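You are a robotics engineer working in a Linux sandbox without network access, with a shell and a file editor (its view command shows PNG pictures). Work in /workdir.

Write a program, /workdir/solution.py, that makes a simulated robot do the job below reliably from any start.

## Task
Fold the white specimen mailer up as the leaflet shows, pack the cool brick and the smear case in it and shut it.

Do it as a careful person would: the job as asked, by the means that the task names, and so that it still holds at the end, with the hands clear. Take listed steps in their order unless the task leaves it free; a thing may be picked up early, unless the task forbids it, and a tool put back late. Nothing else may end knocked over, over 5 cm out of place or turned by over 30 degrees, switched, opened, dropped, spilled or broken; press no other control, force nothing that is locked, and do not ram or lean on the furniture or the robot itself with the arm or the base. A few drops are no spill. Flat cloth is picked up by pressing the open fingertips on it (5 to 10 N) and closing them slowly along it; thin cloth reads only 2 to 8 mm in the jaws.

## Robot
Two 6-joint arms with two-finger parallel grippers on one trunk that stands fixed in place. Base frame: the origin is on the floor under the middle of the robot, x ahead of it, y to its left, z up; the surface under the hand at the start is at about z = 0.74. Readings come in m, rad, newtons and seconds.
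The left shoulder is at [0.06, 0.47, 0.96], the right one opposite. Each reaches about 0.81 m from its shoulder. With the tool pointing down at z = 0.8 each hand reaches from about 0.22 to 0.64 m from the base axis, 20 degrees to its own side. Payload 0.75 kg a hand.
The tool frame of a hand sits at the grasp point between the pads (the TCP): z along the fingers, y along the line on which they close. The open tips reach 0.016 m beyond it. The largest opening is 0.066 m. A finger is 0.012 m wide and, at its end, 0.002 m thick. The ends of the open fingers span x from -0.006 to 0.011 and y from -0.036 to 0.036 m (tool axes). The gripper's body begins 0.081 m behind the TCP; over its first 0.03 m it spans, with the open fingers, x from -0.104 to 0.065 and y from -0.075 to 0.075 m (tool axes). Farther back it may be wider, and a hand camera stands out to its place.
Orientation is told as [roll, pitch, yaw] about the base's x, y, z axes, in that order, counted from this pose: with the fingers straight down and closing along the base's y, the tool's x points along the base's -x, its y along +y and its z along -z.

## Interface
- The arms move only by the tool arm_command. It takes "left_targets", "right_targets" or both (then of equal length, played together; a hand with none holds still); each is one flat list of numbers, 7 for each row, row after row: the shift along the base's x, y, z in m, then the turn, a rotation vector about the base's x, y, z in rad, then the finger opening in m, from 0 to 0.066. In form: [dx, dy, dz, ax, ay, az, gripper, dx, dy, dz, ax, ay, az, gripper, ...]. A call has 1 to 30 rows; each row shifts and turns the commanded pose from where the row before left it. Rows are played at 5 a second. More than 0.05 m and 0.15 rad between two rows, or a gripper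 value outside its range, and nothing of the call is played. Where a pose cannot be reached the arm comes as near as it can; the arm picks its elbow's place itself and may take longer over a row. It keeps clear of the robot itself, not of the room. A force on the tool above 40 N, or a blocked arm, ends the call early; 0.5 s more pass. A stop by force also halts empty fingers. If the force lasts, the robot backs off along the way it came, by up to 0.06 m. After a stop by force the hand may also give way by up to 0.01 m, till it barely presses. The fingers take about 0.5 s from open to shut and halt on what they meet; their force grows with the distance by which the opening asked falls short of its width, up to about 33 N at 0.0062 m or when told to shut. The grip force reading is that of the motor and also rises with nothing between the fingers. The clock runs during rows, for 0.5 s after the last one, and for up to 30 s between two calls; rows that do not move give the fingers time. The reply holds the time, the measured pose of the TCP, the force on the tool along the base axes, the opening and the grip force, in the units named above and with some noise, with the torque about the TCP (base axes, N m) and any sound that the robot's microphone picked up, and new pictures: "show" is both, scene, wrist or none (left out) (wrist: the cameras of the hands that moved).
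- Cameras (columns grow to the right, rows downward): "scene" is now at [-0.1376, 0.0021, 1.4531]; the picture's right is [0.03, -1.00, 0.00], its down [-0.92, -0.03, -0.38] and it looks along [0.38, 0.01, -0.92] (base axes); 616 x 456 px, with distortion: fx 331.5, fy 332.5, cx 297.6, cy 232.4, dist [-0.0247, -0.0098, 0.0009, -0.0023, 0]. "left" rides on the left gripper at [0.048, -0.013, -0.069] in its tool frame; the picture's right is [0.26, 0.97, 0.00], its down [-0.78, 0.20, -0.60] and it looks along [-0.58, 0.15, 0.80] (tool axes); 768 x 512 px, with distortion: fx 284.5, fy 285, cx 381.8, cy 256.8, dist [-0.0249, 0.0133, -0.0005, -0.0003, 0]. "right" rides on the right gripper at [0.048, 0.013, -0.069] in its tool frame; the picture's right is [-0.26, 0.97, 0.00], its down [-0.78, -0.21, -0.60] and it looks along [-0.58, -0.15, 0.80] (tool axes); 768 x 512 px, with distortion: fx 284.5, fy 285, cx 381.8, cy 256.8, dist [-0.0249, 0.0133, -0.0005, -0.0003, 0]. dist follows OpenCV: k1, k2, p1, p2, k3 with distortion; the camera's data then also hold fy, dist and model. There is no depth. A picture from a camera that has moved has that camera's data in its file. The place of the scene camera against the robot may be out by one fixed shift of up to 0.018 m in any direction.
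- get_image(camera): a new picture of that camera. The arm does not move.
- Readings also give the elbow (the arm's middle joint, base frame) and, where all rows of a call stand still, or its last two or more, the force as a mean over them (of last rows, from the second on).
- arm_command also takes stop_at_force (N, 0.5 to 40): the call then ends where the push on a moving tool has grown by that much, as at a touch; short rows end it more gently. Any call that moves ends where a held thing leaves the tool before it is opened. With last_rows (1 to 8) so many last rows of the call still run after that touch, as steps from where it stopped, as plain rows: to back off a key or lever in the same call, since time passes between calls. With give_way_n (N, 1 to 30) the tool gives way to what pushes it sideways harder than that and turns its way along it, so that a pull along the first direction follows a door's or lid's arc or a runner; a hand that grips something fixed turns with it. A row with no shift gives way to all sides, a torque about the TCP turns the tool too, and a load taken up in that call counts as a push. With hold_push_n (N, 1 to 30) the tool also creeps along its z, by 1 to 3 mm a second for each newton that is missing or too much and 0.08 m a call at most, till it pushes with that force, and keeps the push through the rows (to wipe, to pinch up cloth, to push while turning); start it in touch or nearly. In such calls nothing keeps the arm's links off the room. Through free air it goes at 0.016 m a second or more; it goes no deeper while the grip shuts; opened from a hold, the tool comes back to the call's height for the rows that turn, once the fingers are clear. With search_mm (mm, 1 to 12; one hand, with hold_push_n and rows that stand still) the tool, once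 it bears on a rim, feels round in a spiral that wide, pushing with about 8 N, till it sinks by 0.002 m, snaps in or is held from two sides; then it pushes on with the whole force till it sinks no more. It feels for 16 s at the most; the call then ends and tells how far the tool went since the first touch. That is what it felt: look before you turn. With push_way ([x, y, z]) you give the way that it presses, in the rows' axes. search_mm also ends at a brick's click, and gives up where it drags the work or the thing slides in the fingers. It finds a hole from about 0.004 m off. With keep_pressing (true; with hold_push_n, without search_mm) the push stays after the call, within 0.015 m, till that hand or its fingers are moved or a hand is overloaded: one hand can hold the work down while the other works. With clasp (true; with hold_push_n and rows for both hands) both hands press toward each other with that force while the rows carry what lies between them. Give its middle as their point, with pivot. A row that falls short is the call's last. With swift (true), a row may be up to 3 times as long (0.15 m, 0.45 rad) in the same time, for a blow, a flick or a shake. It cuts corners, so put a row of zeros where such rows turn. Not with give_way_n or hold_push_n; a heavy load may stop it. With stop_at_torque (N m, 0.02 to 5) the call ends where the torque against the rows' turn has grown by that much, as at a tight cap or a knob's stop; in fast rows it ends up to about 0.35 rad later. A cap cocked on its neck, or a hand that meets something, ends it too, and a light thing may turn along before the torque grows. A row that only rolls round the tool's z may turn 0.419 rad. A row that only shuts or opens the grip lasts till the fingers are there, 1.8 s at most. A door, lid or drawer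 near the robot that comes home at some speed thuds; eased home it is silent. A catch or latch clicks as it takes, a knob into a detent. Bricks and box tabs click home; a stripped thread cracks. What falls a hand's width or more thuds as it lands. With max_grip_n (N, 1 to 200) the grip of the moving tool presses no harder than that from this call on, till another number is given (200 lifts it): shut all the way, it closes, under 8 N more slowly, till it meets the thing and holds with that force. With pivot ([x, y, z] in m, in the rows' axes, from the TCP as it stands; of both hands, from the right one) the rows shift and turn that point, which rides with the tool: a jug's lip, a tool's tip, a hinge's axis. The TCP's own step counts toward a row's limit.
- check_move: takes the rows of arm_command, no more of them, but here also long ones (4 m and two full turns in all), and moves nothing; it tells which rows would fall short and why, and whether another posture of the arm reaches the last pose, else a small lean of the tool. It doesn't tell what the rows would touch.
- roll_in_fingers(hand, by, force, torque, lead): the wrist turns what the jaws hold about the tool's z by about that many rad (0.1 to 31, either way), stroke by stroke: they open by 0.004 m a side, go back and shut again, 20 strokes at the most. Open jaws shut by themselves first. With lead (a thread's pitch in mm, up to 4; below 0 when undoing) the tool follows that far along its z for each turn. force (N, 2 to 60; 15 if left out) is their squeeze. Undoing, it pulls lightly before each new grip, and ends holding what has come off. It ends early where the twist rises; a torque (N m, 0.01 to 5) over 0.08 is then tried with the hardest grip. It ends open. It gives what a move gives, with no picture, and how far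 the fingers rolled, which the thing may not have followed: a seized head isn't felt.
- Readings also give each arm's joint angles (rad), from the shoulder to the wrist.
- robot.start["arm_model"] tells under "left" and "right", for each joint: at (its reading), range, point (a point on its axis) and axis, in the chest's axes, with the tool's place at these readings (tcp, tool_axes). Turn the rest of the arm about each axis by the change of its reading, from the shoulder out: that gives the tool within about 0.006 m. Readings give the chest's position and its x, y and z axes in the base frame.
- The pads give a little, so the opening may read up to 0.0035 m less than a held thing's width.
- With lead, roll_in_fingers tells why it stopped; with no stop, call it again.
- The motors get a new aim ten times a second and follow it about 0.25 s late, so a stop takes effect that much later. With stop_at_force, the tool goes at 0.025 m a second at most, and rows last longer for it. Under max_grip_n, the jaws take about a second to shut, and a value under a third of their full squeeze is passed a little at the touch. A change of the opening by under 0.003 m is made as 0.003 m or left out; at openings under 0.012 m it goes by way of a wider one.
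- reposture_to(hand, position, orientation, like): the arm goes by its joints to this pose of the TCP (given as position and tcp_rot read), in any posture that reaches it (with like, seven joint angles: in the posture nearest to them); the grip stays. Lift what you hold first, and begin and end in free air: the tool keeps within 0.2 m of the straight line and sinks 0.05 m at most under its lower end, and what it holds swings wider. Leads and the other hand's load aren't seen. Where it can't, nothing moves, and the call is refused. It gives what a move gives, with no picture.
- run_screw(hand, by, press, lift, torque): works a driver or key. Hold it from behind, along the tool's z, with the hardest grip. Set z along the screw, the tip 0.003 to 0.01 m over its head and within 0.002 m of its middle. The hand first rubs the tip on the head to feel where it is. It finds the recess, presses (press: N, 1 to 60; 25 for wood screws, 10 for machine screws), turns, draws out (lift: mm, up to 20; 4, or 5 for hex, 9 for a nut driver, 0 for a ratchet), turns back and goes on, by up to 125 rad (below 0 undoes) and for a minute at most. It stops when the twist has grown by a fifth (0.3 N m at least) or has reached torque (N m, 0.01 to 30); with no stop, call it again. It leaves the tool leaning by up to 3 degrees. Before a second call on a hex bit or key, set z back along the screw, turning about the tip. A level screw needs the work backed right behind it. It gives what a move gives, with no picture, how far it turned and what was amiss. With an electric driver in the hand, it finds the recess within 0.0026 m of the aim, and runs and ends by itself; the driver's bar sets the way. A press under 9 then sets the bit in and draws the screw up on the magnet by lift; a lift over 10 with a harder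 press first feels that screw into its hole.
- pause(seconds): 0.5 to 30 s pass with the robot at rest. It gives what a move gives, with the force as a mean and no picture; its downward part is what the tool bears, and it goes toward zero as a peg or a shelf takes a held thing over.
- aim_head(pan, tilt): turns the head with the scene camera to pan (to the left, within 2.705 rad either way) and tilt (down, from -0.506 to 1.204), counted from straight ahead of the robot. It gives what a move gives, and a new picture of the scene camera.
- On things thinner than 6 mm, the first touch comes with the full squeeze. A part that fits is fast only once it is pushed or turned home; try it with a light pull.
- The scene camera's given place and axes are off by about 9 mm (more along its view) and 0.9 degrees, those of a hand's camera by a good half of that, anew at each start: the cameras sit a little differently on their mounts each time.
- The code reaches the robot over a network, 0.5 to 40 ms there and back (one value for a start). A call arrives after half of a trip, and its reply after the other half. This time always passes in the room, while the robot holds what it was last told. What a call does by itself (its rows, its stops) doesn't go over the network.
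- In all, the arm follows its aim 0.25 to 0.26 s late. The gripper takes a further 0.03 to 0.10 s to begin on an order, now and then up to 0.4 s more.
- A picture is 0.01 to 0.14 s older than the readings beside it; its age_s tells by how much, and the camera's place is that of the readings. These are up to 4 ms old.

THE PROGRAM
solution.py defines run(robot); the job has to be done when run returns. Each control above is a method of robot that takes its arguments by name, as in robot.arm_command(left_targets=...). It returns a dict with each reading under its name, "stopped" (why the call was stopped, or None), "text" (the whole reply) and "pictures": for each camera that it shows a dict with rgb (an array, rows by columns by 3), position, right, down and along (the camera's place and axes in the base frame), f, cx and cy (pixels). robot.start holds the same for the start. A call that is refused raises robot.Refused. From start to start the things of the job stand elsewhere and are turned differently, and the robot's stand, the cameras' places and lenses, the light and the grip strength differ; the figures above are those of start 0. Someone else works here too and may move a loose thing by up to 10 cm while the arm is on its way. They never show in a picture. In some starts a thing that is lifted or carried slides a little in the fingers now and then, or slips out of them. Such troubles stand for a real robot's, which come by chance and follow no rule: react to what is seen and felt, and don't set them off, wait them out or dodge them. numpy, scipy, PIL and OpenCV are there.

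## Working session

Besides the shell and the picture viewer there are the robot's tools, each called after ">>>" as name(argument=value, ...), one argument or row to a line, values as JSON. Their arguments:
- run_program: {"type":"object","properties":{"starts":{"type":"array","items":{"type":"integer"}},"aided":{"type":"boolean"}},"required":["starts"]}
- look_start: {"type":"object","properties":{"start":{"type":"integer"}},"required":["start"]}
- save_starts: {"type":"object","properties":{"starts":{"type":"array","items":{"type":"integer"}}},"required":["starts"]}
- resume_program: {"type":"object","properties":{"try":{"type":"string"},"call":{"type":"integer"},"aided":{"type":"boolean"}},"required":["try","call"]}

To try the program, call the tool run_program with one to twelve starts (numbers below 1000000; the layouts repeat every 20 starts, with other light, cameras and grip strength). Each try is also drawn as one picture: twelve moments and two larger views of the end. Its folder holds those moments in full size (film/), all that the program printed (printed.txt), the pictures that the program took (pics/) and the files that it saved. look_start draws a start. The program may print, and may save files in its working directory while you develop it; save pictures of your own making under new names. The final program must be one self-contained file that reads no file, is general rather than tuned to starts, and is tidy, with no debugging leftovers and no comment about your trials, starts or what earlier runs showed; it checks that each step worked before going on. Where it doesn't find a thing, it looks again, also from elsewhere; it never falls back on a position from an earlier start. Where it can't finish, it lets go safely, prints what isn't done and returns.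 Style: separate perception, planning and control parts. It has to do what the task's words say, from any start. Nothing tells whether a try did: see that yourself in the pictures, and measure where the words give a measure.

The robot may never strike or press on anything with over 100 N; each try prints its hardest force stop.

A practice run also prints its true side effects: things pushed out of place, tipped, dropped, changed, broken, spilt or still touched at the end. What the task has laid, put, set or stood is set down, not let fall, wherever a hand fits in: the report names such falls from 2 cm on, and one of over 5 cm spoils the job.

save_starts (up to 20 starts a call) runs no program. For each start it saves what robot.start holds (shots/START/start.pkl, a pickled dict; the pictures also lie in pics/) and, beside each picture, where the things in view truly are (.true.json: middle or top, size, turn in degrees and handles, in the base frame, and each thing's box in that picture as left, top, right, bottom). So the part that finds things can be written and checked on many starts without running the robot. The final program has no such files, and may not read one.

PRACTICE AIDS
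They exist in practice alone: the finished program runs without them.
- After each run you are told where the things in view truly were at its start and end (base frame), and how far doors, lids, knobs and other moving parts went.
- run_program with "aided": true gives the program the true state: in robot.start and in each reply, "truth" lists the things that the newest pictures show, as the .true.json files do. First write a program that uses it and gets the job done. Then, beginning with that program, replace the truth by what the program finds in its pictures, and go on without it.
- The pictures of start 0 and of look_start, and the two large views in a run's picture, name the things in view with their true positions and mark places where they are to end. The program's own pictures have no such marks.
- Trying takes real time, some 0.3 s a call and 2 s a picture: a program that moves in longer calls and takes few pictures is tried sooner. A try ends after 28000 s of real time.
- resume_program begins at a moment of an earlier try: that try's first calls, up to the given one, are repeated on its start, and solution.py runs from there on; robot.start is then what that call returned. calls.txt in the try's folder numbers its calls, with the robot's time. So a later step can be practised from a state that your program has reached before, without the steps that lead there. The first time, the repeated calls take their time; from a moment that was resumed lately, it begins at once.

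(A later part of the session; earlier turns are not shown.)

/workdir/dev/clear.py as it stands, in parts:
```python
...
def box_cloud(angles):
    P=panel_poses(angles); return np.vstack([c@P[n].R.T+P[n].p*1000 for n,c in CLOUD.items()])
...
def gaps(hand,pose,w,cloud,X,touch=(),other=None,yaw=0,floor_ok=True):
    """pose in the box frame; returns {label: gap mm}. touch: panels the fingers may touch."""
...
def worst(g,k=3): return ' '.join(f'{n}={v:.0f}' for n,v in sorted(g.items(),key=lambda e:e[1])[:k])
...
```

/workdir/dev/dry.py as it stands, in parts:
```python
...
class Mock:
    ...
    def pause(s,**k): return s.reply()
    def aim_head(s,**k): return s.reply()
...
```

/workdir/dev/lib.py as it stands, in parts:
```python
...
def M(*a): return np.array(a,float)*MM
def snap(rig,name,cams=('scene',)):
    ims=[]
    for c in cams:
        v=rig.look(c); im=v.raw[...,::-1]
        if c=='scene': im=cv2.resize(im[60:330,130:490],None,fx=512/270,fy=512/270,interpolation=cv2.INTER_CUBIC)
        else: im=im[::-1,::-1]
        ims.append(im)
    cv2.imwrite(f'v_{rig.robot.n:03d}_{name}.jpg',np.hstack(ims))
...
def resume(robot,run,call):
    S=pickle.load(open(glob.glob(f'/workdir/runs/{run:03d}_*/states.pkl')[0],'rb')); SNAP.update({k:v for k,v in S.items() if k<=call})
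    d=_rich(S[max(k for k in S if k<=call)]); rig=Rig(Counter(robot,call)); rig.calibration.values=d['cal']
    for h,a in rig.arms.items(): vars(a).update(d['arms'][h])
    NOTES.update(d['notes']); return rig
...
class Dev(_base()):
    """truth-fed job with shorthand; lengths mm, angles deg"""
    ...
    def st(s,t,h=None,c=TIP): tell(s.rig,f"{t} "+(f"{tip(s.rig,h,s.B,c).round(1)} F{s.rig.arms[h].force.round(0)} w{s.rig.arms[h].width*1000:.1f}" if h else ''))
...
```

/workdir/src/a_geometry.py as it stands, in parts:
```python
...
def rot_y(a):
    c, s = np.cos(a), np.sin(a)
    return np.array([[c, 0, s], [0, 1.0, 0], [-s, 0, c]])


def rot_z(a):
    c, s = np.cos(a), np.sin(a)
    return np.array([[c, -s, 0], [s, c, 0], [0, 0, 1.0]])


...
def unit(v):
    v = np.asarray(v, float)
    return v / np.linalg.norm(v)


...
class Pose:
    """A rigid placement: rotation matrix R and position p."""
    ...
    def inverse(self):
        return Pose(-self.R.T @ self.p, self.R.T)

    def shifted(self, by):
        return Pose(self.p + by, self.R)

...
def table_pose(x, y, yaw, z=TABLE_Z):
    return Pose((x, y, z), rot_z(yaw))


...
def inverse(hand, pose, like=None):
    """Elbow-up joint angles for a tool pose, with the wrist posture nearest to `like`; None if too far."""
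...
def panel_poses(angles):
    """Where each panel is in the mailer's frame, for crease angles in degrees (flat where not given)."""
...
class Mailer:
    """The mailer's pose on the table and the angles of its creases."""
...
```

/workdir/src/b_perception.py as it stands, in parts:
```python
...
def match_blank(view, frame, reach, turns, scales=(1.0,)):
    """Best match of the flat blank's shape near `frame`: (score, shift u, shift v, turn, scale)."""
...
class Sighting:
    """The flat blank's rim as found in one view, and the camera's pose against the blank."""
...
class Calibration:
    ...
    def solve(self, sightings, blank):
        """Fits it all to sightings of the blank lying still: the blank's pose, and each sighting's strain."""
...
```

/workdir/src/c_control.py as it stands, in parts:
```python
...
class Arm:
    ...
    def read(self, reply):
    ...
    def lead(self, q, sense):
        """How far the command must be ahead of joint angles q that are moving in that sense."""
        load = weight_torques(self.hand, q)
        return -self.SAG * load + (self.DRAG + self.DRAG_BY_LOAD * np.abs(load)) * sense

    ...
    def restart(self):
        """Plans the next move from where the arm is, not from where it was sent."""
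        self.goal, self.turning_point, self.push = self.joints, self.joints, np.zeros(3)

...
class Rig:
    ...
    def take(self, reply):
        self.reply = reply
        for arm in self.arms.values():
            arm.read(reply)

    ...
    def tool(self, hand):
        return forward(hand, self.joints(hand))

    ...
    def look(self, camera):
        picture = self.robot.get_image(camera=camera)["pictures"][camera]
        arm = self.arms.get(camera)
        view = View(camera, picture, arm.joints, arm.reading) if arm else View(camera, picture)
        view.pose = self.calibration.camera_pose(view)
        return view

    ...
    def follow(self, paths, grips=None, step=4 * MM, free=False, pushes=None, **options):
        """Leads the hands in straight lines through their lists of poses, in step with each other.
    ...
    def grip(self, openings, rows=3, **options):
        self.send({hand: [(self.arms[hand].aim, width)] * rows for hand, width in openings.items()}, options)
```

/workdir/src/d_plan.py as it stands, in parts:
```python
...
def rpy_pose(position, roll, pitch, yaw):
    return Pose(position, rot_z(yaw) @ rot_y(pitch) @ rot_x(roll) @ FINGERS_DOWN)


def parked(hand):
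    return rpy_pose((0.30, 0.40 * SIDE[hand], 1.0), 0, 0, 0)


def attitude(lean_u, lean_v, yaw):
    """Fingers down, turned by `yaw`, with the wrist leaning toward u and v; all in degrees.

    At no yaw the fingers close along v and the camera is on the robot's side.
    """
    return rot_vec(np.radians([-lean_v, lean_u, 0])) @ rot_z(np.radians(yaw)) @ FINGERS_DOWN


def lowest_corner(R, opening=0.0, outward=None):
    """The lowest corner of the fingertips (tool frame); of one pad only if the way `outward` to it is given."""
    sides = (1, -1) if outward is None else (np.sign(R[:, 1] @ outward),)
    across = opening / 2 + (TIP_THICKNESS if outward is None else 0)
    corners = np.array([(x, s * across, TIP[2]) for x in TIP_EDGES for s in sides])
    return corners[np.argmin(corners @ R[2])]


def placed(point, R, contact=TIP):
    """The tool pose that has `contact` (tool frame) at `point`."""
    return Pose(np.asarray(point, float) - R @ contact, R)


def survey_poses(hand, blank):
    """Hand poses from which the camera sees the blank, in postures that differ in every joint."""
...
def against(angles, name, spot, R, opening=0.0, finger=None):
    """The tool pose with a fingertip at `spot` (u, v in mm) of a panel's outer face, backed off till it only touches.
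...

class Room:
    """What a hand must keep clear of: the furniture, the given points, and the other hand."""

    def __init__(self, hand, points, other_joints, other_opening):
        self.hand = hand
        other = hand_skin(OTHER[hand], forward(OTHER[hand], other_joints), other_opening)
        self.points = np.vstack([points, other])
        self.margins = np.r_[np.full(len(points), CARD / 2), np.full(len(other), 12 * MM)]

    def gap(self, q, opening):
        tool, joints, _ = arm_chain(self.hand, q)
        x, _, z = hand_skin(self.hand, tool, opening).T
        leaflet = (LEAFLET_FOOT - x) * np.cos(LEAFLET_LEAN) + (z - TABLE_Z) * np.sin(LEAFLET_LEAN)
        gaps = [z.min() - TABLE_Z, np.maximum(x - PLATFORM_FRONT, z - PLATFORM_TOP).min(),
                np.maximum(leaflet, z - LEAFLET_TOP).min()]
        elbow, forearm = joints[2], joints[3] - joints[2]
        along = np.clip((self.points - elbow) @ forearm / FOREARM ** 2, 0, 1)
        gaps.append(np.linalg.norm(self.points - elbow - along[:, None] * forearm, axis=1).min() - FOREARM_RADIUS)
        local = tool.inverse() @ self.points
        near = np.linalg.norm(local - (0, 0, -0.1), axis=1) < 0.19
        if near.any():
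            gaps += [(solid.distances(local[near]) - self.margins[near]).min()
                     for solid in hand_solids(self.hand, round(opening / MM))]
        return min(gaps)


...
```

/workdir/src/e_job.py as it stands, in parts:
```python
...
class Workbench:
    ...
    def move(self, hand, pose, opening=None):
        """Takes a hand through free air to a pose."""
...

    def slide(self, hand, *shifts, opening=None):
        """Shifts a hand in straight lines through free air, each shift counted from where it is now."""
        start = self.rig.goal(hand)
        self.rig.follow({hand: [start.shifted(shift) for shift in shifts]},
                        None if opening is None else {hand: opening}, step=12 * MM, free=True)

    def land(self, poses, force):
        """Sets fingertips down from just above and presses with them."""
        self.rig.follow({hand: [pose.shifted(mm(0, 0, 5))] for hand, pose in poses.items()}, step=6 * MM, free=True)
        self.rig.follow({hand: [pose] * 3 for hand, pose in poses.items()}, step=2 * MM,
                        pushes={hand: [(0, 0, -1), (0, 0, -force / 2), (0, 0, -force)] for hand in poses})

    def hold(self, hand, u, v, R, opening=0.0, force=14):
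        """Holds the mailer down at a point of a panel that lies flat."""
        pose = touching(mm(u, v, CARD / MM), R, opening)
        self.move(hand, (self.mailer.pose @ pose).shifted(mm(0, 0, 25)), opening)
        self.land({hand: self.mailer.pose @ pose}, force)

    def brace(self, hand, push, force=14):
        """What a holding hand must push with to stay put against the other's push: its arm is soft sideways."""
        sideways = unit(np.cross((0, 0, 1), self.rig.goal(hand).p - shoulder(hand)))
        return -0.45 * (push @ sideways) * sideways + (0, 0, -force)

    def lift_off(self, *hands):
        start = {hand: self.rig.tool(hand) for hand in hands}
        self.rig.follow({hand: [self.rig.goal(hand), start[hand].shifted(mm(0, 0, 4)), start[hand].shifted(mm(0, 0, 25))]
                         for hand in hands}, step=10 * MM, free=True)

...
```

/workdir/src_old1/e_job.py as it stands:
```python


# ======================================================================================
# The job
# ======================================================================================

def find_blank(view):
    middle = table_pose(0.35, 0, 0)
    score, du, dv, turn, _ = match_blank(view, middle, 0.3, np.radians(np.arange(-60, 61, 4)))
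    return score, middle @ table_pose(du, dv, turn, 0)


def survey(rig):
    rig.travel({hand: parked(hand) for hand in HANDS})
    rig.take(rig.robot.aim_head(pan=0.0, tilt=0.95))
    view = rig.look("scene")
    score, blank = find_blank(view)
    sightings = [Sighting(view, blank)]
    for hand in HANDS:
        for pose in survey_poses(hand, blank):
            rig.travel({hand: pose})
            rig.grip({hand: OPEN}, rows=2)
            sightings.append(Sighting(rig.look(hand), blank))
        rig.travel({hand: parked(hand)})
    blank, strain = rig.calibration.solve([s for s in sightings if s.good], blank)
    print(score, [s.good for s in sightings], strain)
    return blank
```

```bash
cd /workdir && python3 - <<'EOF'
s=open('src/e_job.py').read()
s=s.replace('''    def slide(self, hand, *shifts, opening=None):''','''    def lead(self, hand, poses, step_mm, pushes=None, openings=None, free=False):
        """Leads one hand through poses given in the mailer's frame, as are the pushes."""
        frame = self.mailer.pose
        return self.rig.follow({hand: [frame @ pose for pose in poses]}, None if openings is None else {hand: openings},
                               step_mm * MM, free, None if pushes is None else {hand: np.array(pushes) @ frame.R.T})

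    def wait(self, seconds):
        self.rig.take(self.rig.robot.pause(seconds=seconds))

    def slide(self, hand, *shifts, opening=None):''')
open('src/e_job.py','w').write(s)
s=open('src/d_plan.py').read()
s=s.replace('''class Room:''','''def wing_pinch(back, lid, twist=0, wing=0, front=0, depth=30, ramp=0, opening=CARD):
    """The right hand's pose round the lid's right wing, with the mailer tipped over its front crease by `front`."""
    poses = panel_poses({"back": back, "lid": lid, "right wing": wing, "front": front})
    pad = np.array([TIP[0], -opening / 2, TIP[2] - depth * MM])
    pose = poses["front"].inverse() @ poses["right wing"] @ placed(mm(178, -136.6, 0), attitude(0, ramp - 90, 0), pad)
    return pose @ Pose(R=rot_z(np.radians(twist)))


def front_push(angle, lean, opening):
    """The right hand's pose with its near pad on the outside of the front wall."""
    wall, R = panel_poses({"front": angle})["front"], rot_y(np.radians(lean)) @ attitude(0, -12, 90)
    corner = lowest_corner(R, opening, (-1, 0, 0))
    pose, side = placed(wall @ mm(-101, 40, 0), R, corner), np.sign(corner[1])
    overlap = side * (pose.inverse() @ (wall @ mm(-114.7, 40, 0)))[1] - opening / 2
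    return pose.shifted(max(overlap, 0) * side * R[:, 1])


def between(knots, parts):
    """The rows of a table with evenly spaced rows put in."""
    knots = np.array(knots, float)
    return np.vstack([knots[:1]] + [np.linspace(a, b, parts + 1)[1:] for a, b in zip(knots, knots[1:])])


class Room:''')
open('src/d_plan.py','w').write(s)
EOF
cat > src/f_fold.py <<'EOF'


class Job(Workbench):
    """The steps of the leaflet."""

    def note(self, *args):
        pass

    def survey(self):
        """Finds the flat blank and uses it to calibrate the arms and the cameras."""
        rig = self.rig
        for hand in HANDS:
            self.move(hand, parked(hand))
        rig.take(rig.robot.aim_head(pan=0.0, tilt=0.95))
        view = rig.look("scene")
        middle = table_pose(0.35, 0, 0)
        _, du, dv, turn, _ = match_blank(view, middle, 0.3, np.radians(np.arange(-60, 61, 4)))
        blank = middle @ table_pose(du, dv, turn, 0)
        sightings = [Sighting(view, blank)]
        for hand in HANDS:
            for pose in survey_poses(hand, blank):
                self.move(hand, pose, OPEN)
                rig.grip({hand: OPEN}, rows=2)
                sightings.append(Sighting(rig.look(hand), blank))
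            self.move(hand, parked(hand))
        blank, strain = rig.calibration.solve([s for s in sightings if s.good], blank)
        self.mailer = Mailer(blank)
        for arm in rig.arms.values():
            arm.restart()

    # ---- front and back walls ----

    def pry_lid(self):
        """Buckles the lid up by pushing on the rim of its right wing, so that the wing stays off the table."""
        rig = self.rig
        R, spot, outward = attitude(8, -22, 70), mm(211, -108, 0), rot_z(-0.34)[:, 0]
        corner = lowest_corner(R, OPEN, (1, 0, 0))

        def rim(back):
            return panel_poses({"back": back, "lid": min(0.8 * back, 10 + 0.2 * back)})["lid"] @ spot

        def push(back):
            return 10 * unit(mm(56.5, -40, 0) - rim(back))

        beside = placed(spot + 6 * MM * outward, R, corner)
        self.move("right", self.mailer.pose @ beside.shifted(mm(0, 0, 30)), OPEN)
        self.hold("left", -8, 10, attitude(-5, 22, 90))
        frame, holder = self.mailer.pose, rig.goal("left")
        self.land({"right": frame @ beside}, 3)
        rig.follow({"right": [frame @ placed(spot, R, corner)] * 2, "left": [holder]}, step=2 * MM,
                   pushes={"right": frame.R @ push(0) + (0, 0, -3), "left": self.brace("left", frame.R @ push(0))})
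        arc = (3, 6, 10, 15, 20)
        self.lead("right", [placed(rim(back), R, corner) for back in arc], 5, [push(back) for back in arc])
        self.note("pried")
        top = rig.goal("right")
        rig.follow({"right": [top.shifted(frame.R @ shift) for shift in mm((0, 0, 0), (22, -8, 0), (25, -45, 0))],
                    "left": [holder]}, step=6 * MM, pushes={"left": (0, 0, -14)}, free=["right"])
        self.mailer.angles.update(back=4, lid=3)

    def take_wing(self):
        """Scoops the raised wing up with the lower finger, pinches it and creases the back wall."""
        def tip(v, z):
            return placed(mm(178, v, z), attitude(0, -58, 0), mm(3.5, -33, 16.5))

        self.move("right", self.mailer.pose @ tip(-152, 25), OPEN)
        self.lead("right", [tip(-146, 8)], 8, free=True)
        self.lead("right", [tip(-143, 2.5)], 3, free=True)
        self.lead("right", [tip(-123, 2.5)], 4)
        scoop = [(5, 12, 5, 17, 25, 66), (12, 15, 8, 20, 15, 66), (20, 18, 10, 25, 8, 66), (26, 18, 10, 30, 0, 26),
                 (32, 16, 8, 30, 0, 8)]
        self.lead("right", [wing_pinch(back, lid, 0, wing, 0, depth, ramp, width * MM)
                            for back, lid, wing, depth, ramp, width in scoop], 5, openings=[row[-1] * MM for row in scoop])
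        self.rig.grip({"right": 0.0})
        self.note("pinched")
        self.lead("right", [wing_pinch(back, 6, twist) for back, twist in ((45, 10), (55, 25), (65, 30), (76, 30))], 6)
        self.wait(8)
        self.lead("right", [wing_pinch(60, 6, 10), wing_pinch(45, 6)], 6)
        self.mailer.angles.update(back=42, lid=6)
        self.lift_off("left")

    def carry(self, place):
        """Slides the mailer to a place by its pinched wing."""
        start, goal = self.mailer.pose, table_pose(*place, self.mailer.pose.p[2])
        pinch = wing_pinch(44, 6)
        raised = pinch.shifted(mm(0, 0, 2))
        self.rig.follow({"right": [start @ raised, goal @ raised, goal @ pinch]}, step=8 * MM)
        self.mailer.pose = goal

    def start_front(self):
        """Holds the front wall on the table and tips the rest of the mailer up, which creases that wall."""
        self.hold("left", -78, -20, attitude(-22, 10, -90))
        self.lead("right", [wing_pinch(44, 6, twist, front=front)
                            for front, twist in ((10, 5), (20, 5), (35, 10), (45, 10), (53, 12), (63, 12))], 8)
        self.note("tipped")
        self.wait(12)
        self.lead("right", [wing_pinch(44, 6, front=front) for front in (55, 45, 35)], 8)
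        self.lift_off("left")
        self.mailer.angles["front"] = 38
        self.move("left", rpy_pose((0.30, 0.30, 0.98), 0, 0, -1.2))
        self.lead("right", [wing_pinch(44, 6, front=front) for front in (25, 12, 0)], 8)
        self.mailer.angles.update(front=32, back=44)

    def fold_back(self, deepest=151):
        """Presses the back wall far over with the upright lid, so that it springs back to square."""
        knots = [(70, 0, 5, 0), (92, -4, 15, 6), (100, -20, 15, 14), (110, -40, 10, 10), (120, -60, 5, 7),
                 (135, -60, 5, 7), (deepest, -60, 0, 16)]
        for part in (knots[:3], knots[3:5], knots[5:]):
            self.lead("right", [wing_pinch(*row[:3]) for row in part], 6, [(0, 0, -row[3]) for row in part])
            self.note("back", part[-1])
        self.wait(10)
        self.note("held")
        self.lead("right", [wing_pinch(*row) for row in ((135, -55), (115, -45), (92, -35))], 8)
        self.rig.grip({"right": 0.04})
        self.slide("right", self.mailer.pose.R @ mm(0, -45, 0), self.mailer.pose.R @ mm(-30, -70, 40))
        self.mailer.angles.update(back=90, lid=-35)

    def fold_front(self, deepest=152):
        """Pushes the front wall far over, so that it springs back to square."""
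        opening, start = 44 * MM, self.mailer.angles["front"]
        first = front_push(start, -20, opening)
        self.move("right", self.mailer.pose @ first.shifted(mm(-8, 0, 25)), opening)
        self.lead("right", [first.shifted(mm(-8, 0, 0)), first.shifted(mm(-2, 0, 0))], 6, free=True)
        knots = [(angle, -20, 4, angle) for angle in (36, 50, 65, 80, 95) if angle > start]
        knots += [(110, -22, 4, 115), (125, -25, 5, 135), (138, -28, 8, 152), (deepest, -28, 14, 165)]
        self.lead("right", [front_push(angle, lean, opening) for angle, lean, _, _ in knots], 5,
                  [force * rot_y(np.radians(way))[:, 2] for _, _, force, way in knots])
        self.note("front")
        self.wait(12)
        self.note("held")
        self.lead("right", [front_push(*row, opening) for row in ((125, -25), (110, -22), (95, -20), (75, -20))], 10)
        self.slide("right", mm(0, 0, 40))
        self.mailer.angles["front"] = 90

    # ---- ears ----

    EAR_SWEEPS = {
        "back": ((78, 139), [(-20, 5, 50, 90), (25, -6, 42, 90), (50, -14, 26, 85), (75, -24, 12, 80), (100, -31, 5, 85),
                             (130, -33, 3, 90), (156, -33, 3, 90)]),
        "front": ((-80, 140), [(-20, 0, 45, 90), (30, 0, 45, 90), (70, 0, 38, 90), (100, 0, 22, 90), (130, 0, 8, 90),
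                               (156, 0, 3, 90)]),
    }

    def fold_ear(self, hand, wall):
        """Sweeps an ear far in with a fingertip, so that it springs back to square."""
        s, ear = SIDE[hand], f"{hand} {wall} ear"
        (u, v), knots = self.EAR_SWEEPS[wall]

        def touch(angle, lean_u, lean_v, yaw):
            return against({**self.mailer.angles, ear: angle}, ear, (u, s * v), attitude(lean_u, s * lean_v, -s * yaw))

        knots = [(self.mailer.angles[ear] - 20, *knots[0][1:])] + knots[1:]
        path = [touch(*row) for row in between(knots, 3)]
        self.move(hand, self.mailer.pose @ path[0] @ Pose(mm(0, 0, -40)), 0.0)
        self.lead(hand, path[:1], 8, free=True)
        self.lead(hand, path[1:], 5)
        self.wait(10)
        self.note(ear)
        back = touch(110, *knots[-1][1:])
        self.lead(hand, [touch(135, *knots[-1][1:]), back, back @ Pose(mm(0, 0, -50))], 10, free=True)
        self.mailer.angles[ear] = 90
EOF
cat >> dev/lib.py <<'EOF'
def _note(s,*a):
    s.rig.look('scene') if getattr(s,'fresh',True) else None
    h=getattr(s,'watch','right'); s.st(' '.join(map(str,a)),h)
Dev.note=_note
EOF
cat > solution.py <<'EOF'
exec(open('/workdir/dev/lib.py').read())
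def run(robot):
    rig=resume(robot,45,121); d=Dev(rig)
    d.fold_back(); d.see('front','back','lid'); snap(rig,'back',('scene','left'))
    d.fold_front(); d.lift_off('left'); d.see('front','back','lid'); snap(rig,'front',('scene','left'))
EOF
python3 dev/dry.py
```

```text
  ! ['run:5', 'lead:39'] right platform -1
  ! ['run:5', 'lead:39'] right platform 7
dry ok 12 calls 0.2 s
```

```bash
cd /workdir && python3 - <<'EOF'
s=open('src/f_fold.py').read()
a=s.index('        opening, start = 44 * MM'); b=s.index('        self.slide("right", mm(0, 0, 40))\n        self.mailer.angles["front"] = 90')
s=s[:a]+'''        start = self.mailer.angles["front"]
        first = front_push(start, -16, 0.056)
        self.move("right", self.mailer.pose @ first.shifted(mm(-8, 0, 25)), 0.056)
        self.lead("right", [first.shifted(mm(-8, 0, 0)), first.shifted(mm(-2, 0, 0))], 6, free=True)
        knots = [(angle, -18, 0.056, 4, angle) for angle in (36, 50, 65, 80, 95) if angle > start]
        knots += [(110, -22, 0.05, 4, 115), (125, -25, 0.04, 5, 135), (138, -28, 0.035, 8, 152), (deepest, -28, 0.035, 14, 165)]
        self.lead("right", [front_push(*row[:3]) for row in knots], 5,
                  [force * rot_y(np.radians(way))[:, 2] for *_, force, way in knots], [row[2] for row in knots])
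        self.note("front")
        self.wait(12)
        self.note("held")
        self.lead("right", [front_push(*row, 0.035) for row in ((125, -25), (110, -22), (95, -20), (75, -20))], 10)
'''+s[b:]
open('src/f_fold.py','w').write(s)
EOF
python3 dev/dry.py
```

```text
dry ok 12 calls 0.2 s
```

>>> resume_program(
  try="runs/045_start12",
  call=121,
  aided=true,
)

```text
start 12: the program ran to its end; ended at 292 s after 27 calls; force stops 0; side effects: none; picture: runs/054_start12/film.png
truly, at the start (base frame, m): white specimen mailer middle [0.336, 0.004, 0.741], turned -88.0 degrees; cool brick middle [0.305, 0.377, 0.748], turned -115.0 degrees; white specimen mailer inside top [0.34, 0.004, 0.743], turned -88.0 degrees; smear case middle [0.434, -0.285, 0.748], turned 118.0 degrees; white specimen mailer left inner wall middle [0.328, 0.195, 0.741], turned to 0.0 degrees (shut 90.0, open 0.0); white specimen mailer left wall top middle [0.329, 0.164, 0.741], turned to 0.0 degrees (shut 90.0, open 0.0); white specimen mailer left outer wall middle [0.331, 0.131, 0.741], turned to -0.0 degrees (shut 90.0, open 0.0); white specimen mailer left back ear middle [0.415, 0.127, 0.741], turned to 0.0 degrees (shut 90.0, open 0.0); white specimen mailer left front ear middle [0.247, 0.12, 0.741], turned to -0.0 degrees (shut 90.0, open 0.0); white specimen mailer left lid wing middle [0.502, 0.119, 0.741], turned to 0.0 degrees (shut 90.0, open 0.0); white specimen mailer right front ear middle [0.257, -0.119, 0.741], turned to -0.0 degrees (shut 90.0, open 0.0); white specimen mailer back wall middle [0.421, 0.007, 0.741], turned to -0.0 degrees (shut 90.0, open 0.0); white specimen mailer right outer wall middle [0.341, -0.123, 0.741],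 turned to -0.0 degrees (shut 90.0, open 0.0); white specimen mailer front wall middle [0.251, 0.0, 0.741], turned to 0.0 degrees (shut 90.0, open 0.0); white specimen mailer right wall top middle [0.342, -0.156, 0.741], turned to 0.0 degrees (shut 90.0, open 0.0); white specimen mailer right inner wall middle [0.344, -0.188, 0.741], turned to 0.0 degrees (shut 90.0, open 0.0)
truly, at the end (base frame, m): white specimen mailer middle [0.37, 0.004, 0.742], turned -96.0 degrees; cool brick middle [0.305, 0.377, 0.748], turned -115.0 degrees; white specimen mailer inside top [0.374, 0.003, 0.743], turned -96.0 degrees; smear case middle [0.363, -0.47, 0.748], turned -180.0 degrees; white specimen mailer left inner wall middle [0.39, 0.194, 0.741], turned to 0.2 degrees (shut 90.0, open 0.0); white specimen mailer left wall top middle [0.387, 0.163, 0.742], turned to -0.2 degrees (shut 90.0, open 0.0); white specimen mailer left outer wall middle [0.383, 0.131, 0.742], turned to -0.0 degrees (shut 90.0, open 0.0); white specimen mailer front wall middle [0.314, 0.01, 0.77], turned to 90.7 degrees (shut 90.0, open 0.0); white specimen mailer left front ear middle [0.317, 0.128, 0.769], turned to -21.5 degrees (shut 90.0, open 0.0); white specimen mailer left back ear middle [0.462, 0.114, 0.756], turned to 1.1 degrees (shut 90.0, open 0.0); white specimen mailer left lid wing middle [0.509, 0.098, 0.822], turned to 0.0 degrees (shut 90.0, open 0.0); white specimen mailer back wall middle [0.451, -0.005, 0.756], turned to 30.8 degrees (shut 90.0, open 0.0); white specimen mailer right front ear middle [0.292, -0.107, 0.769], turned to -21.5 degrees (shut 90.0, open 0.0); white specimen mailer lid middle [0.497, -0.01, 0.822], turned to 35.7 degrees (shut 90.0, open 0.0);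 white specimen mailer right outer wall middle [0.356, -0.123, 0.742], turned to 0.0 degrees (shut 90.0, open 0.0); white specimen mailer tuck flap middle [0.529, -0.013, 0.895], turned to -0.0 degrees (shut 90.0, open 0.0)
truly, parts that move: white specimen mailer left inner wall turns from 90 (shut) to 0 (open) degrees: 0 at the start, 0 to 1.3 on the way, 0.2 at the end; white specimen mailer left wall top turns from 90 (shut) to 0 (open) degrees: 0 at the start, -0.2 to 2.1 on the way, -0.2 at the end; white specimen mailer left outer wall turns from 90 (shut) to 0 (open) degrees: -0 at the start, -3.2 to 5.6 on the way, -0 at the end; white specimen mailer left back ear turns from 90 (shut) to 0 (open) degrees: 0 at the start, 0 to 2.7 on the way, 1.1 at the end; white specimen mailer left front ear turns from 90 (shut) to 0 (open) degrees: -0 at the start, -47 to 2 on the way, -21.5 at the end; white specimen mailer left lid wing turns from 90 (shut) to 0 (open) degrees: 0 at the start, 0 to 0 on the way, 0 at the end; white specimen mailer right front ear turns from 90 (shut) to 0 (open) degrees: -0 at the start, -47 to 0.1 on the way, -21.5 at the end; white specimen mailer back wall turns from 90 (shut) to 0 (open) degrees: -0 at the start, -0 to 62 on the way, 30.8 at the end
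#123 back (100, -20, 15, 14) [  74.1 -119.8  120.7] F[ 6.  0. 17.] w2.0 LI=0.8 LO=-1.3 lid=-9.4 RO=0.8 RW=0.8 n12 [386, 5, 742] -91.0 
#125 back (120, -60, 5, 7) [  82.  -127.8  107.8] F[ 4. -3. 11.] w2.0 back=62.0 LO=-0.0 lid=-5.3 RW=-2.1 n12 [372, 5, 742] -95.0 
#127 back (151, -60, 0, 16) [  33.3 -129.1   92.3] F[ 9. -3.  8.] w4.3 LO=-3.2 LT=1.2 lid=77.3 RW=-4.1 n12 [360, 6, 743] -99.0 1
#129 held [  31.5 -129.5   89.4] F[ 9. -3.  8.] w4.3 LO=-1.5 lid=81.2 RW=-5.3 n12 [357, 6, 742] -99.0 
box [364.6   5.4] -8.1 front=32 back=90 lid=36
#140 front [-2.9 42.  37.1] F[-8. -7. 23.] w33.9 back=30.8 front=141.7 LBE=1.1 LFE=-7.3 LO=-0.0 LT=-0.1 lid=35.7 RFE=-7.3 RO=0.0 n12 [370, 4, 741] -96.0 
#142 held [ 1.8 41.9 30.3] F[-1.  2. 15.] w33.9 front=153.3 LFE=-46.9 RFE=-46.9 n12 [370, 4, 741] -96.0 
box [371.1   3.8] -6.1 front=91 back=31 lid=36
```

```bash
cd /workdir && python3 - <<'EOF'
s=open('src/f_fold.py').read()
a=s.index('        knots = [(70, 0, 5, 0)'); b=s.index('        for part in (knots[:3]')
s=s[:a]+'''        knots = [(70, 6, 5, 0), (100, 6, 5, 0), (122, 0, 20, 4), (128, -16, 16, 14), (136, -35, 10, 10), (144, -55, 5, 10),
                 (deepest, -60, 0, 15)]
'''+s[b:]
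s=s.replace("for part in (knots[:3], knots[3:5], knots[5:]):","for part in (knots[:3], knots[3:4], knots[4:5], knots[5:]):")
open('src/f_fold.py','w').write(s)
EOF
python3 dev/dry.py
```

```text
  ! ['run:4', 'lead:39'] right margin 0.08 [ 0.42  0.81  1.94  1.93  1.43 -2.98]
dry ok 13 calls 0.2 s
```

>>> resume_program(
  try="runs/045_start12",
  call=121,
  aided=true,
)

```text
start 12: the program ran to its end; ended at 290 s after 28 calls; force stops 0; side effects: none; picture: runs/055_start12/film.png
truly, at the start (base frame, m): white specimen mailer middle [0.336, 0.004, 0.741], turned -88.0 degrees; cool brick middle [0.305, 0.377, 0.748], turned -115.0 degrees; white specimen mailer inside top [0.34, 0.004, 0.743], turned -88.0 degrees; smear case middle [0.434, -0.285, 0.748], turned 118.0 degrees; white specimen mailer left inner wall middle [0.328, 0.195, 0.741], turned to 0.0 degrees (shut 90.0, open 0.0); white specimen mailer left wall top middle [0.329, 0.164, 0.741], turned to 0.0 degrees (shut 90.0, open 0.0); white specimen mailer left outer wall middle [0.331, 0.131, 0.741], turned to -0.0 degrees (shut 90.0, open 0.0); white specimen mailer left back ear middle [0.415, 0.127, 0.741], turned to 0.0 degrees (shut 90.0, open 0.0); white specimen mailer left front ear middle [0.247, 0.12, 0.741], turned to -0.0 degrees (shut 90.0, open 0.0); white specimen mailer left lid wing middle [0.502, 0.119, 0.741], turned to 0.0 degrees (shut 90.0, open 0.0); white specimen mailer right front ear middle [0.257, -0.119, 0.741], turned to -0.0 degrees (shut 90.0, open 0.0); white specimen mailer back wall middle [0.421, 0.007, 0.741], turned to -0.0 degrees (shut 90.0, open 0.0); white specimen mailer right outer wall middle [0.341, -0.123, 0.741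], turned to -0.0 degrees (shut 90.0, open 0.0); white specimen mailer front wall middle [0.251, 0.0, 0.741], turned to 0.0 degrees (shut 90.0, open 0.0); white specimen mailer right wall top middle [0.342, -0.156, 0.741], turned to 0.0 degrees (shut 90.0, open 0.0); white specimen mailer right inner wall middle [0.344, -0.188, 0.741], turned to 0.0 degrees (shut 90.0, open 0.0)
truly, at the end (base frame, m): white specimen mailer middle [0.4, 0.008, 0.742], turned -87.0 degrees; cool brick middle [0.305, 0.377, 0.748], turned -115.0 degrees; white specimen mailer inside top [0.404, 0.008, 0.743], turned -87.0 degrees; smear case middle [0.363, -0.47, 0.748], turned -180.0 degrees; white specimen mailer left inner wall middle [0.39, 0.199, 0.741], turned to 0.2 degrees (shut 90.0, open 0.0); white specimen mailer left wall top middle [0.391, 0.167, 0.742], turned to -0.2 degrees (shut 90.0, open 0.0); white specimen mailer left outer wall middle [0.393, 0.135, 0.742], turned to 0.0 degrees (shut 90.0, open 0.0); white specimen mailer front wall middle [0.344, 0.005, 0.77], turned to 90.9 degrees (shut 90.0, open 0.0); white specimen mailer left front ear middle [0.328, 0.122, 0.769], turned to -22.4 degrees (shut 90.0, open 0.0); white specimen mailer left back ear middle [0.466, 0.125, 0.769], turned to -42.0 degrees (shut 90.0, open 0.0); white specimen mailer left lid wing middle [0.481, 0.12, 0.846], turned to 0.0 degrees (shut 90.0, open 0.0); white specimen mailer back wall middle [0.456, 0.01, 0.771], turned to 90.9 degrees (shut 90.0, open 0.0); white specimen mailer lid middle [0.486, 0.012, 0.845], turned to -35.3 degrees (shut 90.0, open 0.0); white specimen mailer right front ear middle [0.341, -0.114, 0.769], turned to -22.4 degrees (shut 90.0, open 0.0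); white specimen mailer tuck flap middle [0.532, 0.014, 0.911], turned to -0.0 degrees (shut 90.0, open 0.0); white specimen mailer right outer wall middle [0.407, -0.12, 0.742], turned to 0.0 degrees (shut 90.0, open 0.0)
truly, parts that move: white specimen mailer left inner wall turns from 90 (shut) to 0 (open) degrees: 0 at the start, 0 to 0.3 on the way, 0.2 at the end; white specimen mailer left wall top turns from 90 (shut) to 0 (open) degrees: 0 at the start, -0.3 to 0 on the way, -0.2 at the end; white specimen mailer left outer wall turns from 90 (shut) to 0 (open) degrees: -0 at the start, -0 to 0.1 on the way, 0 at the end; white specimen mailer left back ear turns from 90 (shut) to 0 (open) degrees: 0 at the start, -77.3 to 0 on the way, -42 at the end; white specimen mailer left front ear turns from 90 (shut) to 0 (open) degrees: -0 at the start, -48.5 to -0 on the way, -22.4 at the end; white specimen mailer left lid wing turns from 90 (shut) to 0 (open) degrees: 0 at the start, 0 to 0 on the way, 0 at the end; white specimen mailer right front ear turns from 90 (shut) to 0 (open) degrees: -0 at the start, -48.5 to 0.1 on the way, -22.4 at the end; white specimen mailer back wall turns from 90 (shut) to 0 (open) degrees: -0 at the start, -0 to 91.4 on the way, 90.9 at the end
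#123 back (122, 0, 20, 4) [   4.6 -113.1  114.7] F[ 4. -1.  5.] w2.3 lid=-11.1 RO=0.9 RW=2.4 n12 [396, 7, 741] -88.0 
#125 back (128, -16, 16, 14) [   0.6 -113.1  105.1] F[-5. -8. 24.] w2.0 LBE=-2.8 RBE=-2.9 RO=-0.0 RW=0.3 n12 [396, 7, 741] -88.0 
#127 back (136, -35, 10, 10) [   6.9 -112.9  104.4] F[-4. -8. 18.] w2.0 LBE=-8.0 RBE=-8.0 n12 [396, 7, 741] -88.0 
#129 back (151, -60, 0, 15) [  10.2 -112.9  100.2] F[-4. -8. 31.] w2.0 LBE=-19.7 RBE=-19.7 RW=-1.4 n12 [396, 7, 741] -88.0 
#131 held [   3.6 -112.8   85.5] F[-3. -6. 20.] w2.0 LBE=-77.3 lid=-73.0 n12 [396, 7, 741] -88.0 
box [398.6   7.4] 2.3 front=32 back=91 lid=-35
#141 front [-5.  41.6 37.3] F[-10. -10.  24.] w34.3 back=90.9 front=142.1 LBE=-42.0 LFE=-8.0 lid=-35.3 RBE=-42.0 RFE=-8.0 n12 [400, 8, 741] -87.0 
#143 held [-0.9 41.3 30.2] F[-1.  2. 13.] w33.5 front=153.7 LFE=-48.5 RFE=-48.5 RW=2.6 n13 [400, 8, 741] -87.0 
box [401.3   7.6] 2.8 front=91 back=91 lid=-35
```

```bash
cd /workdir && cat > /tmp/c1.py <<'EOF'
exec(open('/workdir/dev/lib.py').read())
base=dict(front=90,back=90,lid=-35)
hand='right'; s=-1
def chk(name,ang,spot,lu,lv,yaw,touch):
    T=against(ang,name,spot,attitude(lu,s*lv,-s*yaw))
    return worst(gaps(hand,T,0,box_cloud(ang),400/1000,touch),4)
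for e0 in (-22,-45):
  for lu,lv,yaw in ((5,50,90),(15,55,90),(25,55,90),(15,60,60),(25,60,45),(30,50,90),(20,55,120)):
    A=dict(base); A['right back ear']=e0
    T=against({**A,'right back ear':e0-15},'right back ear',(78,-139),attitude(lu,s*lv,-s*yaw))
    print('back',e0,lu,lv,yaw,worst(gaps(hand,T,0,box_cloud(A),0.4),4),'|',worst(gaps(hand,T@Pose(M(0,0,-40)),0,box_cloud(A),0.4),2))
  for lu,lv,yaw in ((0,45,90),(-10,45,90),(-20,40,90)):
    A=dict(base); A['right front ear']=e0
    T=against({**A,'right front ear':e0-15},'right front ear',(-80,-140),attitude(lu,s*lv,-s*yaw))
    print('front',e0,lu,lv,yaw,worst(gaps(hand,T,0,box_cloud(A),0.4),4),'|',worst(gaps(hand,T@Pose(M(0,0,-40)),0,box_cloud(A),0.4),2))
A=dict(base); A.update({f'{h} {w} ear':90 for h in HANDS for w in ('front','back')})
for lu,lv,yaw in ((5,50,90),(15,55,90),(25,55,90),(15,60,60),(25,60,45),(30,50,90)):
    print('wall',lu,lv,yaw,chk('back',A,(95,-86),lu,lv,yaw,('back','right back ear')))
for lu,lv,yaw in ((0,45,90),(-10,30,90),(-20,20,90),(-20,20,0)):
    print('fwall',lu,lv,yaw,chk('front',A,(-100,-75),lu,lv,yaw,('front','right front ear')))
EOF
python3 /tmp/c1.py
```

```text
back -22 5 50 90 f+/RBE=9 lump/RW=17 body/RW=19 f-/RW=20 | f+/RW=25 f-/RW=25
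back -22 15 55 90 f+/RBE=9 cam/table=15 joints=18 f-/RBE=18 | f-/RBE=22 joints=23
back -22 25 55 90 joints=6 f+/RBE=10 cam/table=12 f-/RBE=16 | joints=10 f-/RBE=23
back -22 15 60 60 f+/RBE=6 body/table=11 joints=14 f-/RBE=14 | joints=19 f-/RBE=20
back -22 25 60 45 body/table=-5 joints=3 f+/RBE=7 f-/RBE=12 | joints=6 body/table=12
back -22 30 50 90 joints=0 f+/RBE=10 f-/RBE=15 cam/table=18 | joints=2 reach=22
back -22 20 55 120 cam/table=8 f+/RBE=11 joints=12 f-/RBE=23 | joints=16 f-/RBE=25
front -22 0 45 90 f-/RFE=8 body/platform=19 f+/RFE=27 cam/table=37 | body/platform=19 f-/RFE=26
front -22 -10 45 90 joints=0 body/platform=4 f-/RFE=9 f+/RFE=21 | body/platform=3 joints=9
front -22 -20 40 90 body/platform=-8 f-/RFE=10 wrist/platform=15 f+/RFE=16 | body/platform=-11 joints=12
back -45 5 50 90 body/RW=-13 lump/tuck=-10 f+/RW=-0 wrist/RW=16 | f+/RW=-0 body/RW=17
back -45 15 55 90 body/RW=1 f+/RBE=4 joints=6 lump/tuck=8 | joints=12 f+/RW=14
back -45 25 55 90 joints=-4 f+/RBE=5 cam/table=12 body/RW=13 | joints=-1 reach=20
back -45 15 60 60 body/RW=-2 joints=4 f+/RBE=6 body/table=11 | joints=10 f+/RBE=18
back -45 25 60 45 joints=-7 body/table=-5 f+/RBE=10 f-/RBE=11 | joints=-4 body/table=12
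back -45 30 50 90 joints=-12 reach=4 f+/RBE=6 body/RW=11 | joints=-11 reach=1
back -45 20 55 120 joints=3 f+/RBE=7 cam/table=8 lump/RW=8 | joints=8 f+/RBE=25
front -45 0 45 90 body/platform=2 f-/RFE=3 cam/RFE=23 f+/RFE=26 | body/platform=2 f-/RFE=17
front -45 -10 45 90 body/platform=-11 joints=-0 f-/RFE=4 wrist/platform=20 | body/platform=-11 joints=7
front -45 -20 40 90 body/platform=-21 wrist/platform=5 joints=6 f-/RFE=7 | body/platform=-21 f+/platform=7
wall 5 50 90 f-/RW=-13 f+/RW=-10 body/RW=-2 lump/RW=12
wall 15 55 90 f+/RW=-10 f-/RW=-4 body/RW=3 lump/RW=7
wall 25 55 90 f+/RW=-13 body/RW=2 f-/RW=5 lump/RW=5
wall 15 60 60 f+/RW=-14 body/RW=7 lump/RW=8 f-/RW=12
wall 25 60 45 f+/RW=-7 body/RW=1 body/table=12 joints=13
wall 30 50 90 f+/RW=-17 body/RW=-3 lump/tuck=-3 f-/RW=8
fwall 0 45 90 f+/base=31 f-/base=31 cam/RI=38 sing=40
fwall -10 30 90 sing=10 f+/base=33 f-/base=33 body/platform=36
fwall -20 20 90 sing=11 body/platform=25 f+/base=34 f-/base=34
fwall -20 20 0 sing=10 f+/base=33 cam/platform=34 f-/base=36
```

```bash
cd /workdir && python3 - <<'EOF'
s=open('src/f_fold.py').read()
a=s.index('    def fold_back('); b=s.index('    # ---- ears ----')
s=s[:a]+'''    def press_home(self, hand, pose, push):
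        """Presses till the hand has sunk to the pose, since card gives way slowly, and lets the crease take."""
        for harder in np.arange(1.0, 2.3, 0.12):
            self.lead(hand, [pose], 2, [harder * np.array(push)])
            self.wait(1.5)
            if self.rig.tool(hand).p[2] < (self.mailer.pose @ pose).p[2] + 1.5 * MM:
                break
        self.note("home", harder)
        self.lead(hand, [pose], 2, [0.6 * harder * np.array(push)])
        self.wait(8)
        self.note("held")

    def fold_back(self, deepest=150):
        """Presses the back wall far over with the upright lid, so that it springs back to square."""
        self.lead("right", [wing_pinch(70, 6, 5), wing_pinch(100, 6, 5), wing_pinch(120, 0, 20)], 7)
        knots = [(127, -16, 16, 12), (134, -35, 10, 9), (141, -50, 5, 7)]
        self.lead("right", [wing_pinch(*row[:3]) for row in knots], 3, [(0, 0, -row[3]) for row in knots])
        self.press_home("right", wing_pinch(deepest, -50), (0, 0, -8))
        self.lead("right", [wing_pinch(*row) for row in ((135, -45), (115, -38), (92, -28))], 8)
        self.leave_wing()
        self.mailer.angles.update({"back": 89, "lid": -30, "left back ear": -20, "right back ear": -20})

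    def leave_wing(self):
        self.rig.grip({"right": 0.05})
        self.slide("right", self.mailer.pose.R @ mm(0, -45, 0), self.mailer.pose.R @ mm(-30, -70, 40))

    def fold_front(self, deepest=150):
        """Pushes the front wall far over, so that it springs back to square."""
        start = self.mailer.angles["front"]
        first = front_push(start, -16, 0.056)
        self.move("right", self.mailer.pose @ first.shifted(mm(-8, 0, 25)), 0.056)
        self.lead("right", [first.shifted(mm(-8, 0, 0)), first.shifted(mm(-2, 0, 0))], 6, free=True)
        knots = [(angle, -18, 0.056, 4, angle) for angle in (36, 50, 65, 80, 95) if angle > start]
        knots += [(110, -22, 0.05, 4, 115), (125, -25, 0.04, 5, 135), (138, -28, 0.035, 8, 152)]
        self.lead("right", [front_push(*row[:3]) for row in knots], 5,
                  [force * rot_y(np.radians(way))[:, 2] for *_, force, way in knots], [row[2] for row in knots])
        self.press_home("right", front_push(deepest, -28, 0.035), (2.6, 0, -9.7))
        self.lead("right", [front_push(*row, 0.035) for row in ((125, -25), (110, -22), (95, -20), (75, -20))], 10)
        self.slide("right", mm(0, 0, 40))
        self.mailer.angles.update({"front": 89, "left front ear": -20, "right front ear": -20})

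    def square_walls(self):
        """Nudges both walls upright again: folding the ears in leaves them leaning out."""
        first = front_push(76, -12, 0.05)
        self.move("right", self.mailer.pose @ first.shifted(mm(-5, 0, 25)), 0.05)
        self.lead("right", [first.shifted(mm(-5, 0, 0))], 6, free=True)
        self.lead("right", [front_push(93, -12, 0.05)], 3, [(1.5, 0, 0)])
        self.note("front")
        self.lead("right", [first, first.shifted(mm(0, 0, 30))], 8, free=True)
        lid = self.mailer.angles["lid"]
        around = wing_pinch(self.mailer.angles["back"], lid, opening=0.0)
        self.move("right", self.mailer.pose @ around @ Pose(mm(0, 0, -50)), 0.05)
        self.lead("right", [around], 8, free=True)
        self.lead("right", [wing_pinch(92, lid + 12, opening=0.05)], 4)
        self.note("back")
        self.lead("right", [wing_pinch(90, lid, opening=0.0)], 8, free=True)
        self.leave_wing()
        self.mailer.angles.update(front=89, back=89)

'''+s[b:]
s=s.replace('[(-20, 5, 50, 90), (25, -6, 42, 90),','[(-38, 12, 54, 90), (-10, 3, 48, 90), (25, -6, 42, 90),').replace('[(-20, 0, 45, 90), (30, 0, 45, 90),','[(-38, 2, 45, 90), (30, 0, 45, 90),')
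s=s.replace('        knots = [(self.mailer.angles[ear] - 20, *knots[0][1:])] + knots[1:]\n','')
open('src/f_fold.py','w').write(s)
EOF
cat > solution.py <<'EOF'
exec(open('/workdir/dev/lib.py').read())
def run(robot):
    rig=resume(robot,45,121); d=Dev(rig)
    d.fold_back(); d.see('front','back','lid')
    d.fold_front(); d.lift_off('left'); d.move('left',parked('left')); d.see('front','back','lid')
    for h in ('left','right'):
        o=OTHER[h]; s=SIDE[o]; d.watch=h
        d.hold(o,0,120*s,attitude(0,28*s,90*s),OPEN,18)
        d.fold_ear(h,'back'); d.fold_ear(h,'front')
        if h=='left': d.lift_off(o); d.move(o,parked(o)); d.move(h,parked(h))
        else: d.move(h,parked(h))
        d.see(f'{h} back ear',f'{h} front ear','front','back','lid',cams=('left',))
    d.square_walls(); d.lift_off('left'); d.move('left',parked('left')); d.see('front','back','lid'); snap(rig,'done'); d.st('done')
EOF
python3 dev/dry.py
```

```text
  ! ['run:9', 'lead:39'] left pitch 0.22
dry ok 59 calls 1.2 s
```

>>> resume_program(
  try="runs/045_start12",
  call=121,
  aided=true,
)

```text
start 12: the program ran to its end; ended at 491 s after 89 calls; force stops 0; side effects: none; picture: runs/056_start12/film.png
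truly, at the start (base frame, m): white specimen mailer middle [0.336, 0.004, 0.741], turned -88.0 degrees; cool brick middle [0.305, 0.377, 0.748], turned -115.0 degrees; white specimen mailer inside top [0.34, 0.004, 0.743], turned -88.0 degrees; smear case middle [0.434, -0.285, 0.748], turned 118.0 degrees; white specimen mailer left inner wall middle [0.328, 0.195, 0.741], turned to 0.0 degrees (shut 90.0, open 0.0); white specimen mailer left wall top middle [0.329, 0.164, 0.741], turned to 0.0 degrees (shut 90.0, open 0.0); white specimen mailer left outer wall middle [0.331, 0.131, 0.741], turned to -0.0 degrees (shut 90.0, open 0.0); white specimen mailer left back ear middle [0.415, 0.127, 0.741], turned to 0.0 degrees (shut 90.0, open 0.0); white specimen mailer left front ear middle [0.247, 0.12, 0.741], turned to -0.0 degrees (shut 90.0, open 0.0); white specimen mailer left lid wing middle [0.502, 0.119, 0.741], turned to 0.0 degrees (shut 90.0, open 0.0); white specimen mailer right front ear middle [0.257, -0.119, 0.741], turned to -0.0 degrees (shut 90.0, open 0.0); white specimen mailer back wall middle [0.421, 0.007, 0.741], turned to -0.0 degrees (shut 90.0, open 0.0); white specimen mailer right outer wall middle [0.341, -0.123, 0.741], turned to -0.0 degrees (shut 90.0, open 0.0); white specimen mailer front wall middle [0.251, 0.0, 0.741], turned to 0.0 degrees (shut 90.0, open 0.0); white specimen mailer right wall top middle [0.342, -0.156, 0.741], turned to 0.0 degrees (shut 90.0, open 0.0); white specimen mailer right inner wall middle [0.344, -0.188, 0.741], turned to 0.0 degrees (shut 90.0, open 0.0)
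truly, at the end (base frame, m): white specimen mailer middle [0.4, 0.009, 0.742], turned -87.0 degrees; cool brick middle [0.305, 0.377, 0.748], turned -115.0 degrees; white specimen mailer inside top [0.404, 0.009, 0.743], turned -87.0 degrees; smear case middle [0.363, -0.47, 0.748], turned -180.0 degrees; white specimen mailer right lid wing middle [0.487, -0.095, 0.851], turned to 5.6 degrees (shut 90.0, open 0.0); white specimen mailer right back ear middle [0.438, -0.084, 0.77], turned to 90.4 degrees (shut 90.0, open 0.0); white specimen mailer right inner wall middle [0.41, -0.183, 0.742], turned to -0.0 degrees (shut 90.0, open 0.0); white specimen mailer right wall top middle [0.409, -0.151, 0.742], turned to 0.2 degrees (shut 90.0, open 0.0); white specimen mailer right outer wall middle [0.407, -0.119, 0.742], turned to 0.0 degrees (shut 90.0, open 0.0); white specimen mailer right front ear middle [0.372, -0.088, 0.77], turned to 89.8 degrees (shut 90.0, open 0.0); white specimen mailer lid middle [0.482, 0.013, 0.849], turned to -22.8 degrees (shut 90.0, open 0.0); white specimen mailer tuck flap middle [0.517, 0.015, 0.922], turned to -0.0 degrees (shut 90.0, open 0.0); white specimen mailer back wall middle [0.458, 0.012, 0.771], turned to 87.7 degrees (shut 90.0, open 0.0); white specimen mailer front wall middle [0.342, 0.006, 0.77], turned to 87.0 degrees (shut 90.0, open 0.0); white specimen mailer left lid wing middle [0.477, 0.121, 0.85], turned to -0.0 degrees (shut 90.0, open 0.0); white specimen mailer left back ear middle [0.428, 0.105, 0.77], turned to 91.0 degrees (shut 90.0, open 0.0)
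truly, parts that move: white specimen mailer left inner wall turns from 90 (shut) to 0 (open) degrees: 0 at the start, 0 to 0.4 on the way, 0.3 at the end; white specimen mailer left wall top turns from 90 (shut) to 0 (open) degrees: 0 at the start, -0.3 to 0.2 on the way, 0.2 at the end; white specimen mailer left outer wall turns from 90 (shut) to 0 (open) degrees: -0 at the start, -0.4 to 0.2 on the way, -0 at the end; white specimen mailer left back ear turns from 90 (shut) to 0 (open) degrees: 0 at the start, -52.3 to 152.6 on the way, 91 at the end; white specimen mailer left front ear turns from 90 (shut) to 0 (open) degrees: -0 at the start, -25 to 151.1 on the way, 90 at the end; white specimen mailer left lid wing turns from 90 (shut) to 0 (open) degrees: 0 at the start, 0 to 0 on the way, -0 at the end; white specimen mailer right front ear turns from 90 (shut) to 0 (open) degrees: -0 at the start, -25 to 150.7 on the way, 89.8 at the end; white specimen mailer back wall turns from 90 (shut) to 0 (open) degrees: -0 at the start, -0 to 92.4 on the way, 87.7 at the end
#130 home 1.2400000000000002 [  -4.4 -111.9   91.9] F[ -6. -11.  18.] w2.0 LBE=-50.1 RBE=-50.1 RW=-1.5 n12 [397, 8, 741] -88.0 
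#133 held [  -3.5 -111.5   94.3] F[-2. -8.  7.] w2.0 LBE=-45.4 lid=-52.1 RW=-0.7 n12 [397, 8, 741] -88.0 
box [399.1   8. ] 2.5 front=32 back=86 lid=-30
#143 home 1.0 [-3.2 43.4 34. ] F[-5. -6. 17.] w33.5 back=85.4 front=147.5 LBE=-24.0 LFE=-24.3 lid=-27.7 RBE=-24.0 RFE=-24.3 n12 [400, 8, 741] -87.0 
#146 held [-3.5 43.3 35.2] F[-2.  1.  4.] w34.3 front=146.3 RW=3.0 n13 [400, 8, 741] -87.0 
box [401.5   8.2] 3.0 front=87 back=85 lid=-28
#161 left back ear [35.5 56.7 24.6] F[-3.  4.  2.] w0.0 back=80.4 front=86.6 LBE=152.6 LFE=-10.0 RFE=-10.0 n13 [400, 8, 742] -87.0 
#168 left front ear [-25.6  58.4  28.8] F[-2.  3.  2.] w0.0 front=84.9 LBE=91.0 LFE=151.1 n12 [400, 8, 741] -87.0 
box [401.5   8.3] 2.9 LBE=91 LFE=90 front=87 back=85 lid=-28
#183 right back ear [ 35.1 -56.6  25.2] F[-2. -4.  1.] w0.0 front=78.4 LFE=90.1 RBE=151.8 n12 [400, 9, 742] -87.0 
#190 right front ear [-24.  -60.4  29.2] F[-2. -5.  2.] w0.0 back=79.7 front=87.8 RFE=150.7 n12 [400, 9, 741] -87.0 
box [401.7   8.8] 2.9 RBE=90 RFE=90 front=84 back=80 lid=-28
#198 front [-30.2  44.5  52.5] F[-6. -7.  2.] w50.3 front=92.4 RBE=90.4 RFE=89.8 n12 [400, 9, 742] -87.0 
#203 back [  47.1 -109.3  126.9] F[ 5.  1. -4.] w49.9 back=92.4 front=87.0 lid=-18.1 RW=5.9 n13 [400, 9, 742] -87.0 
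box [401.8   8.8] 2.9 front=87 back=88 lid=-23
#210 done  back=87.7 lid=-22.8 n12 [400, 9, 742] -87.0
```

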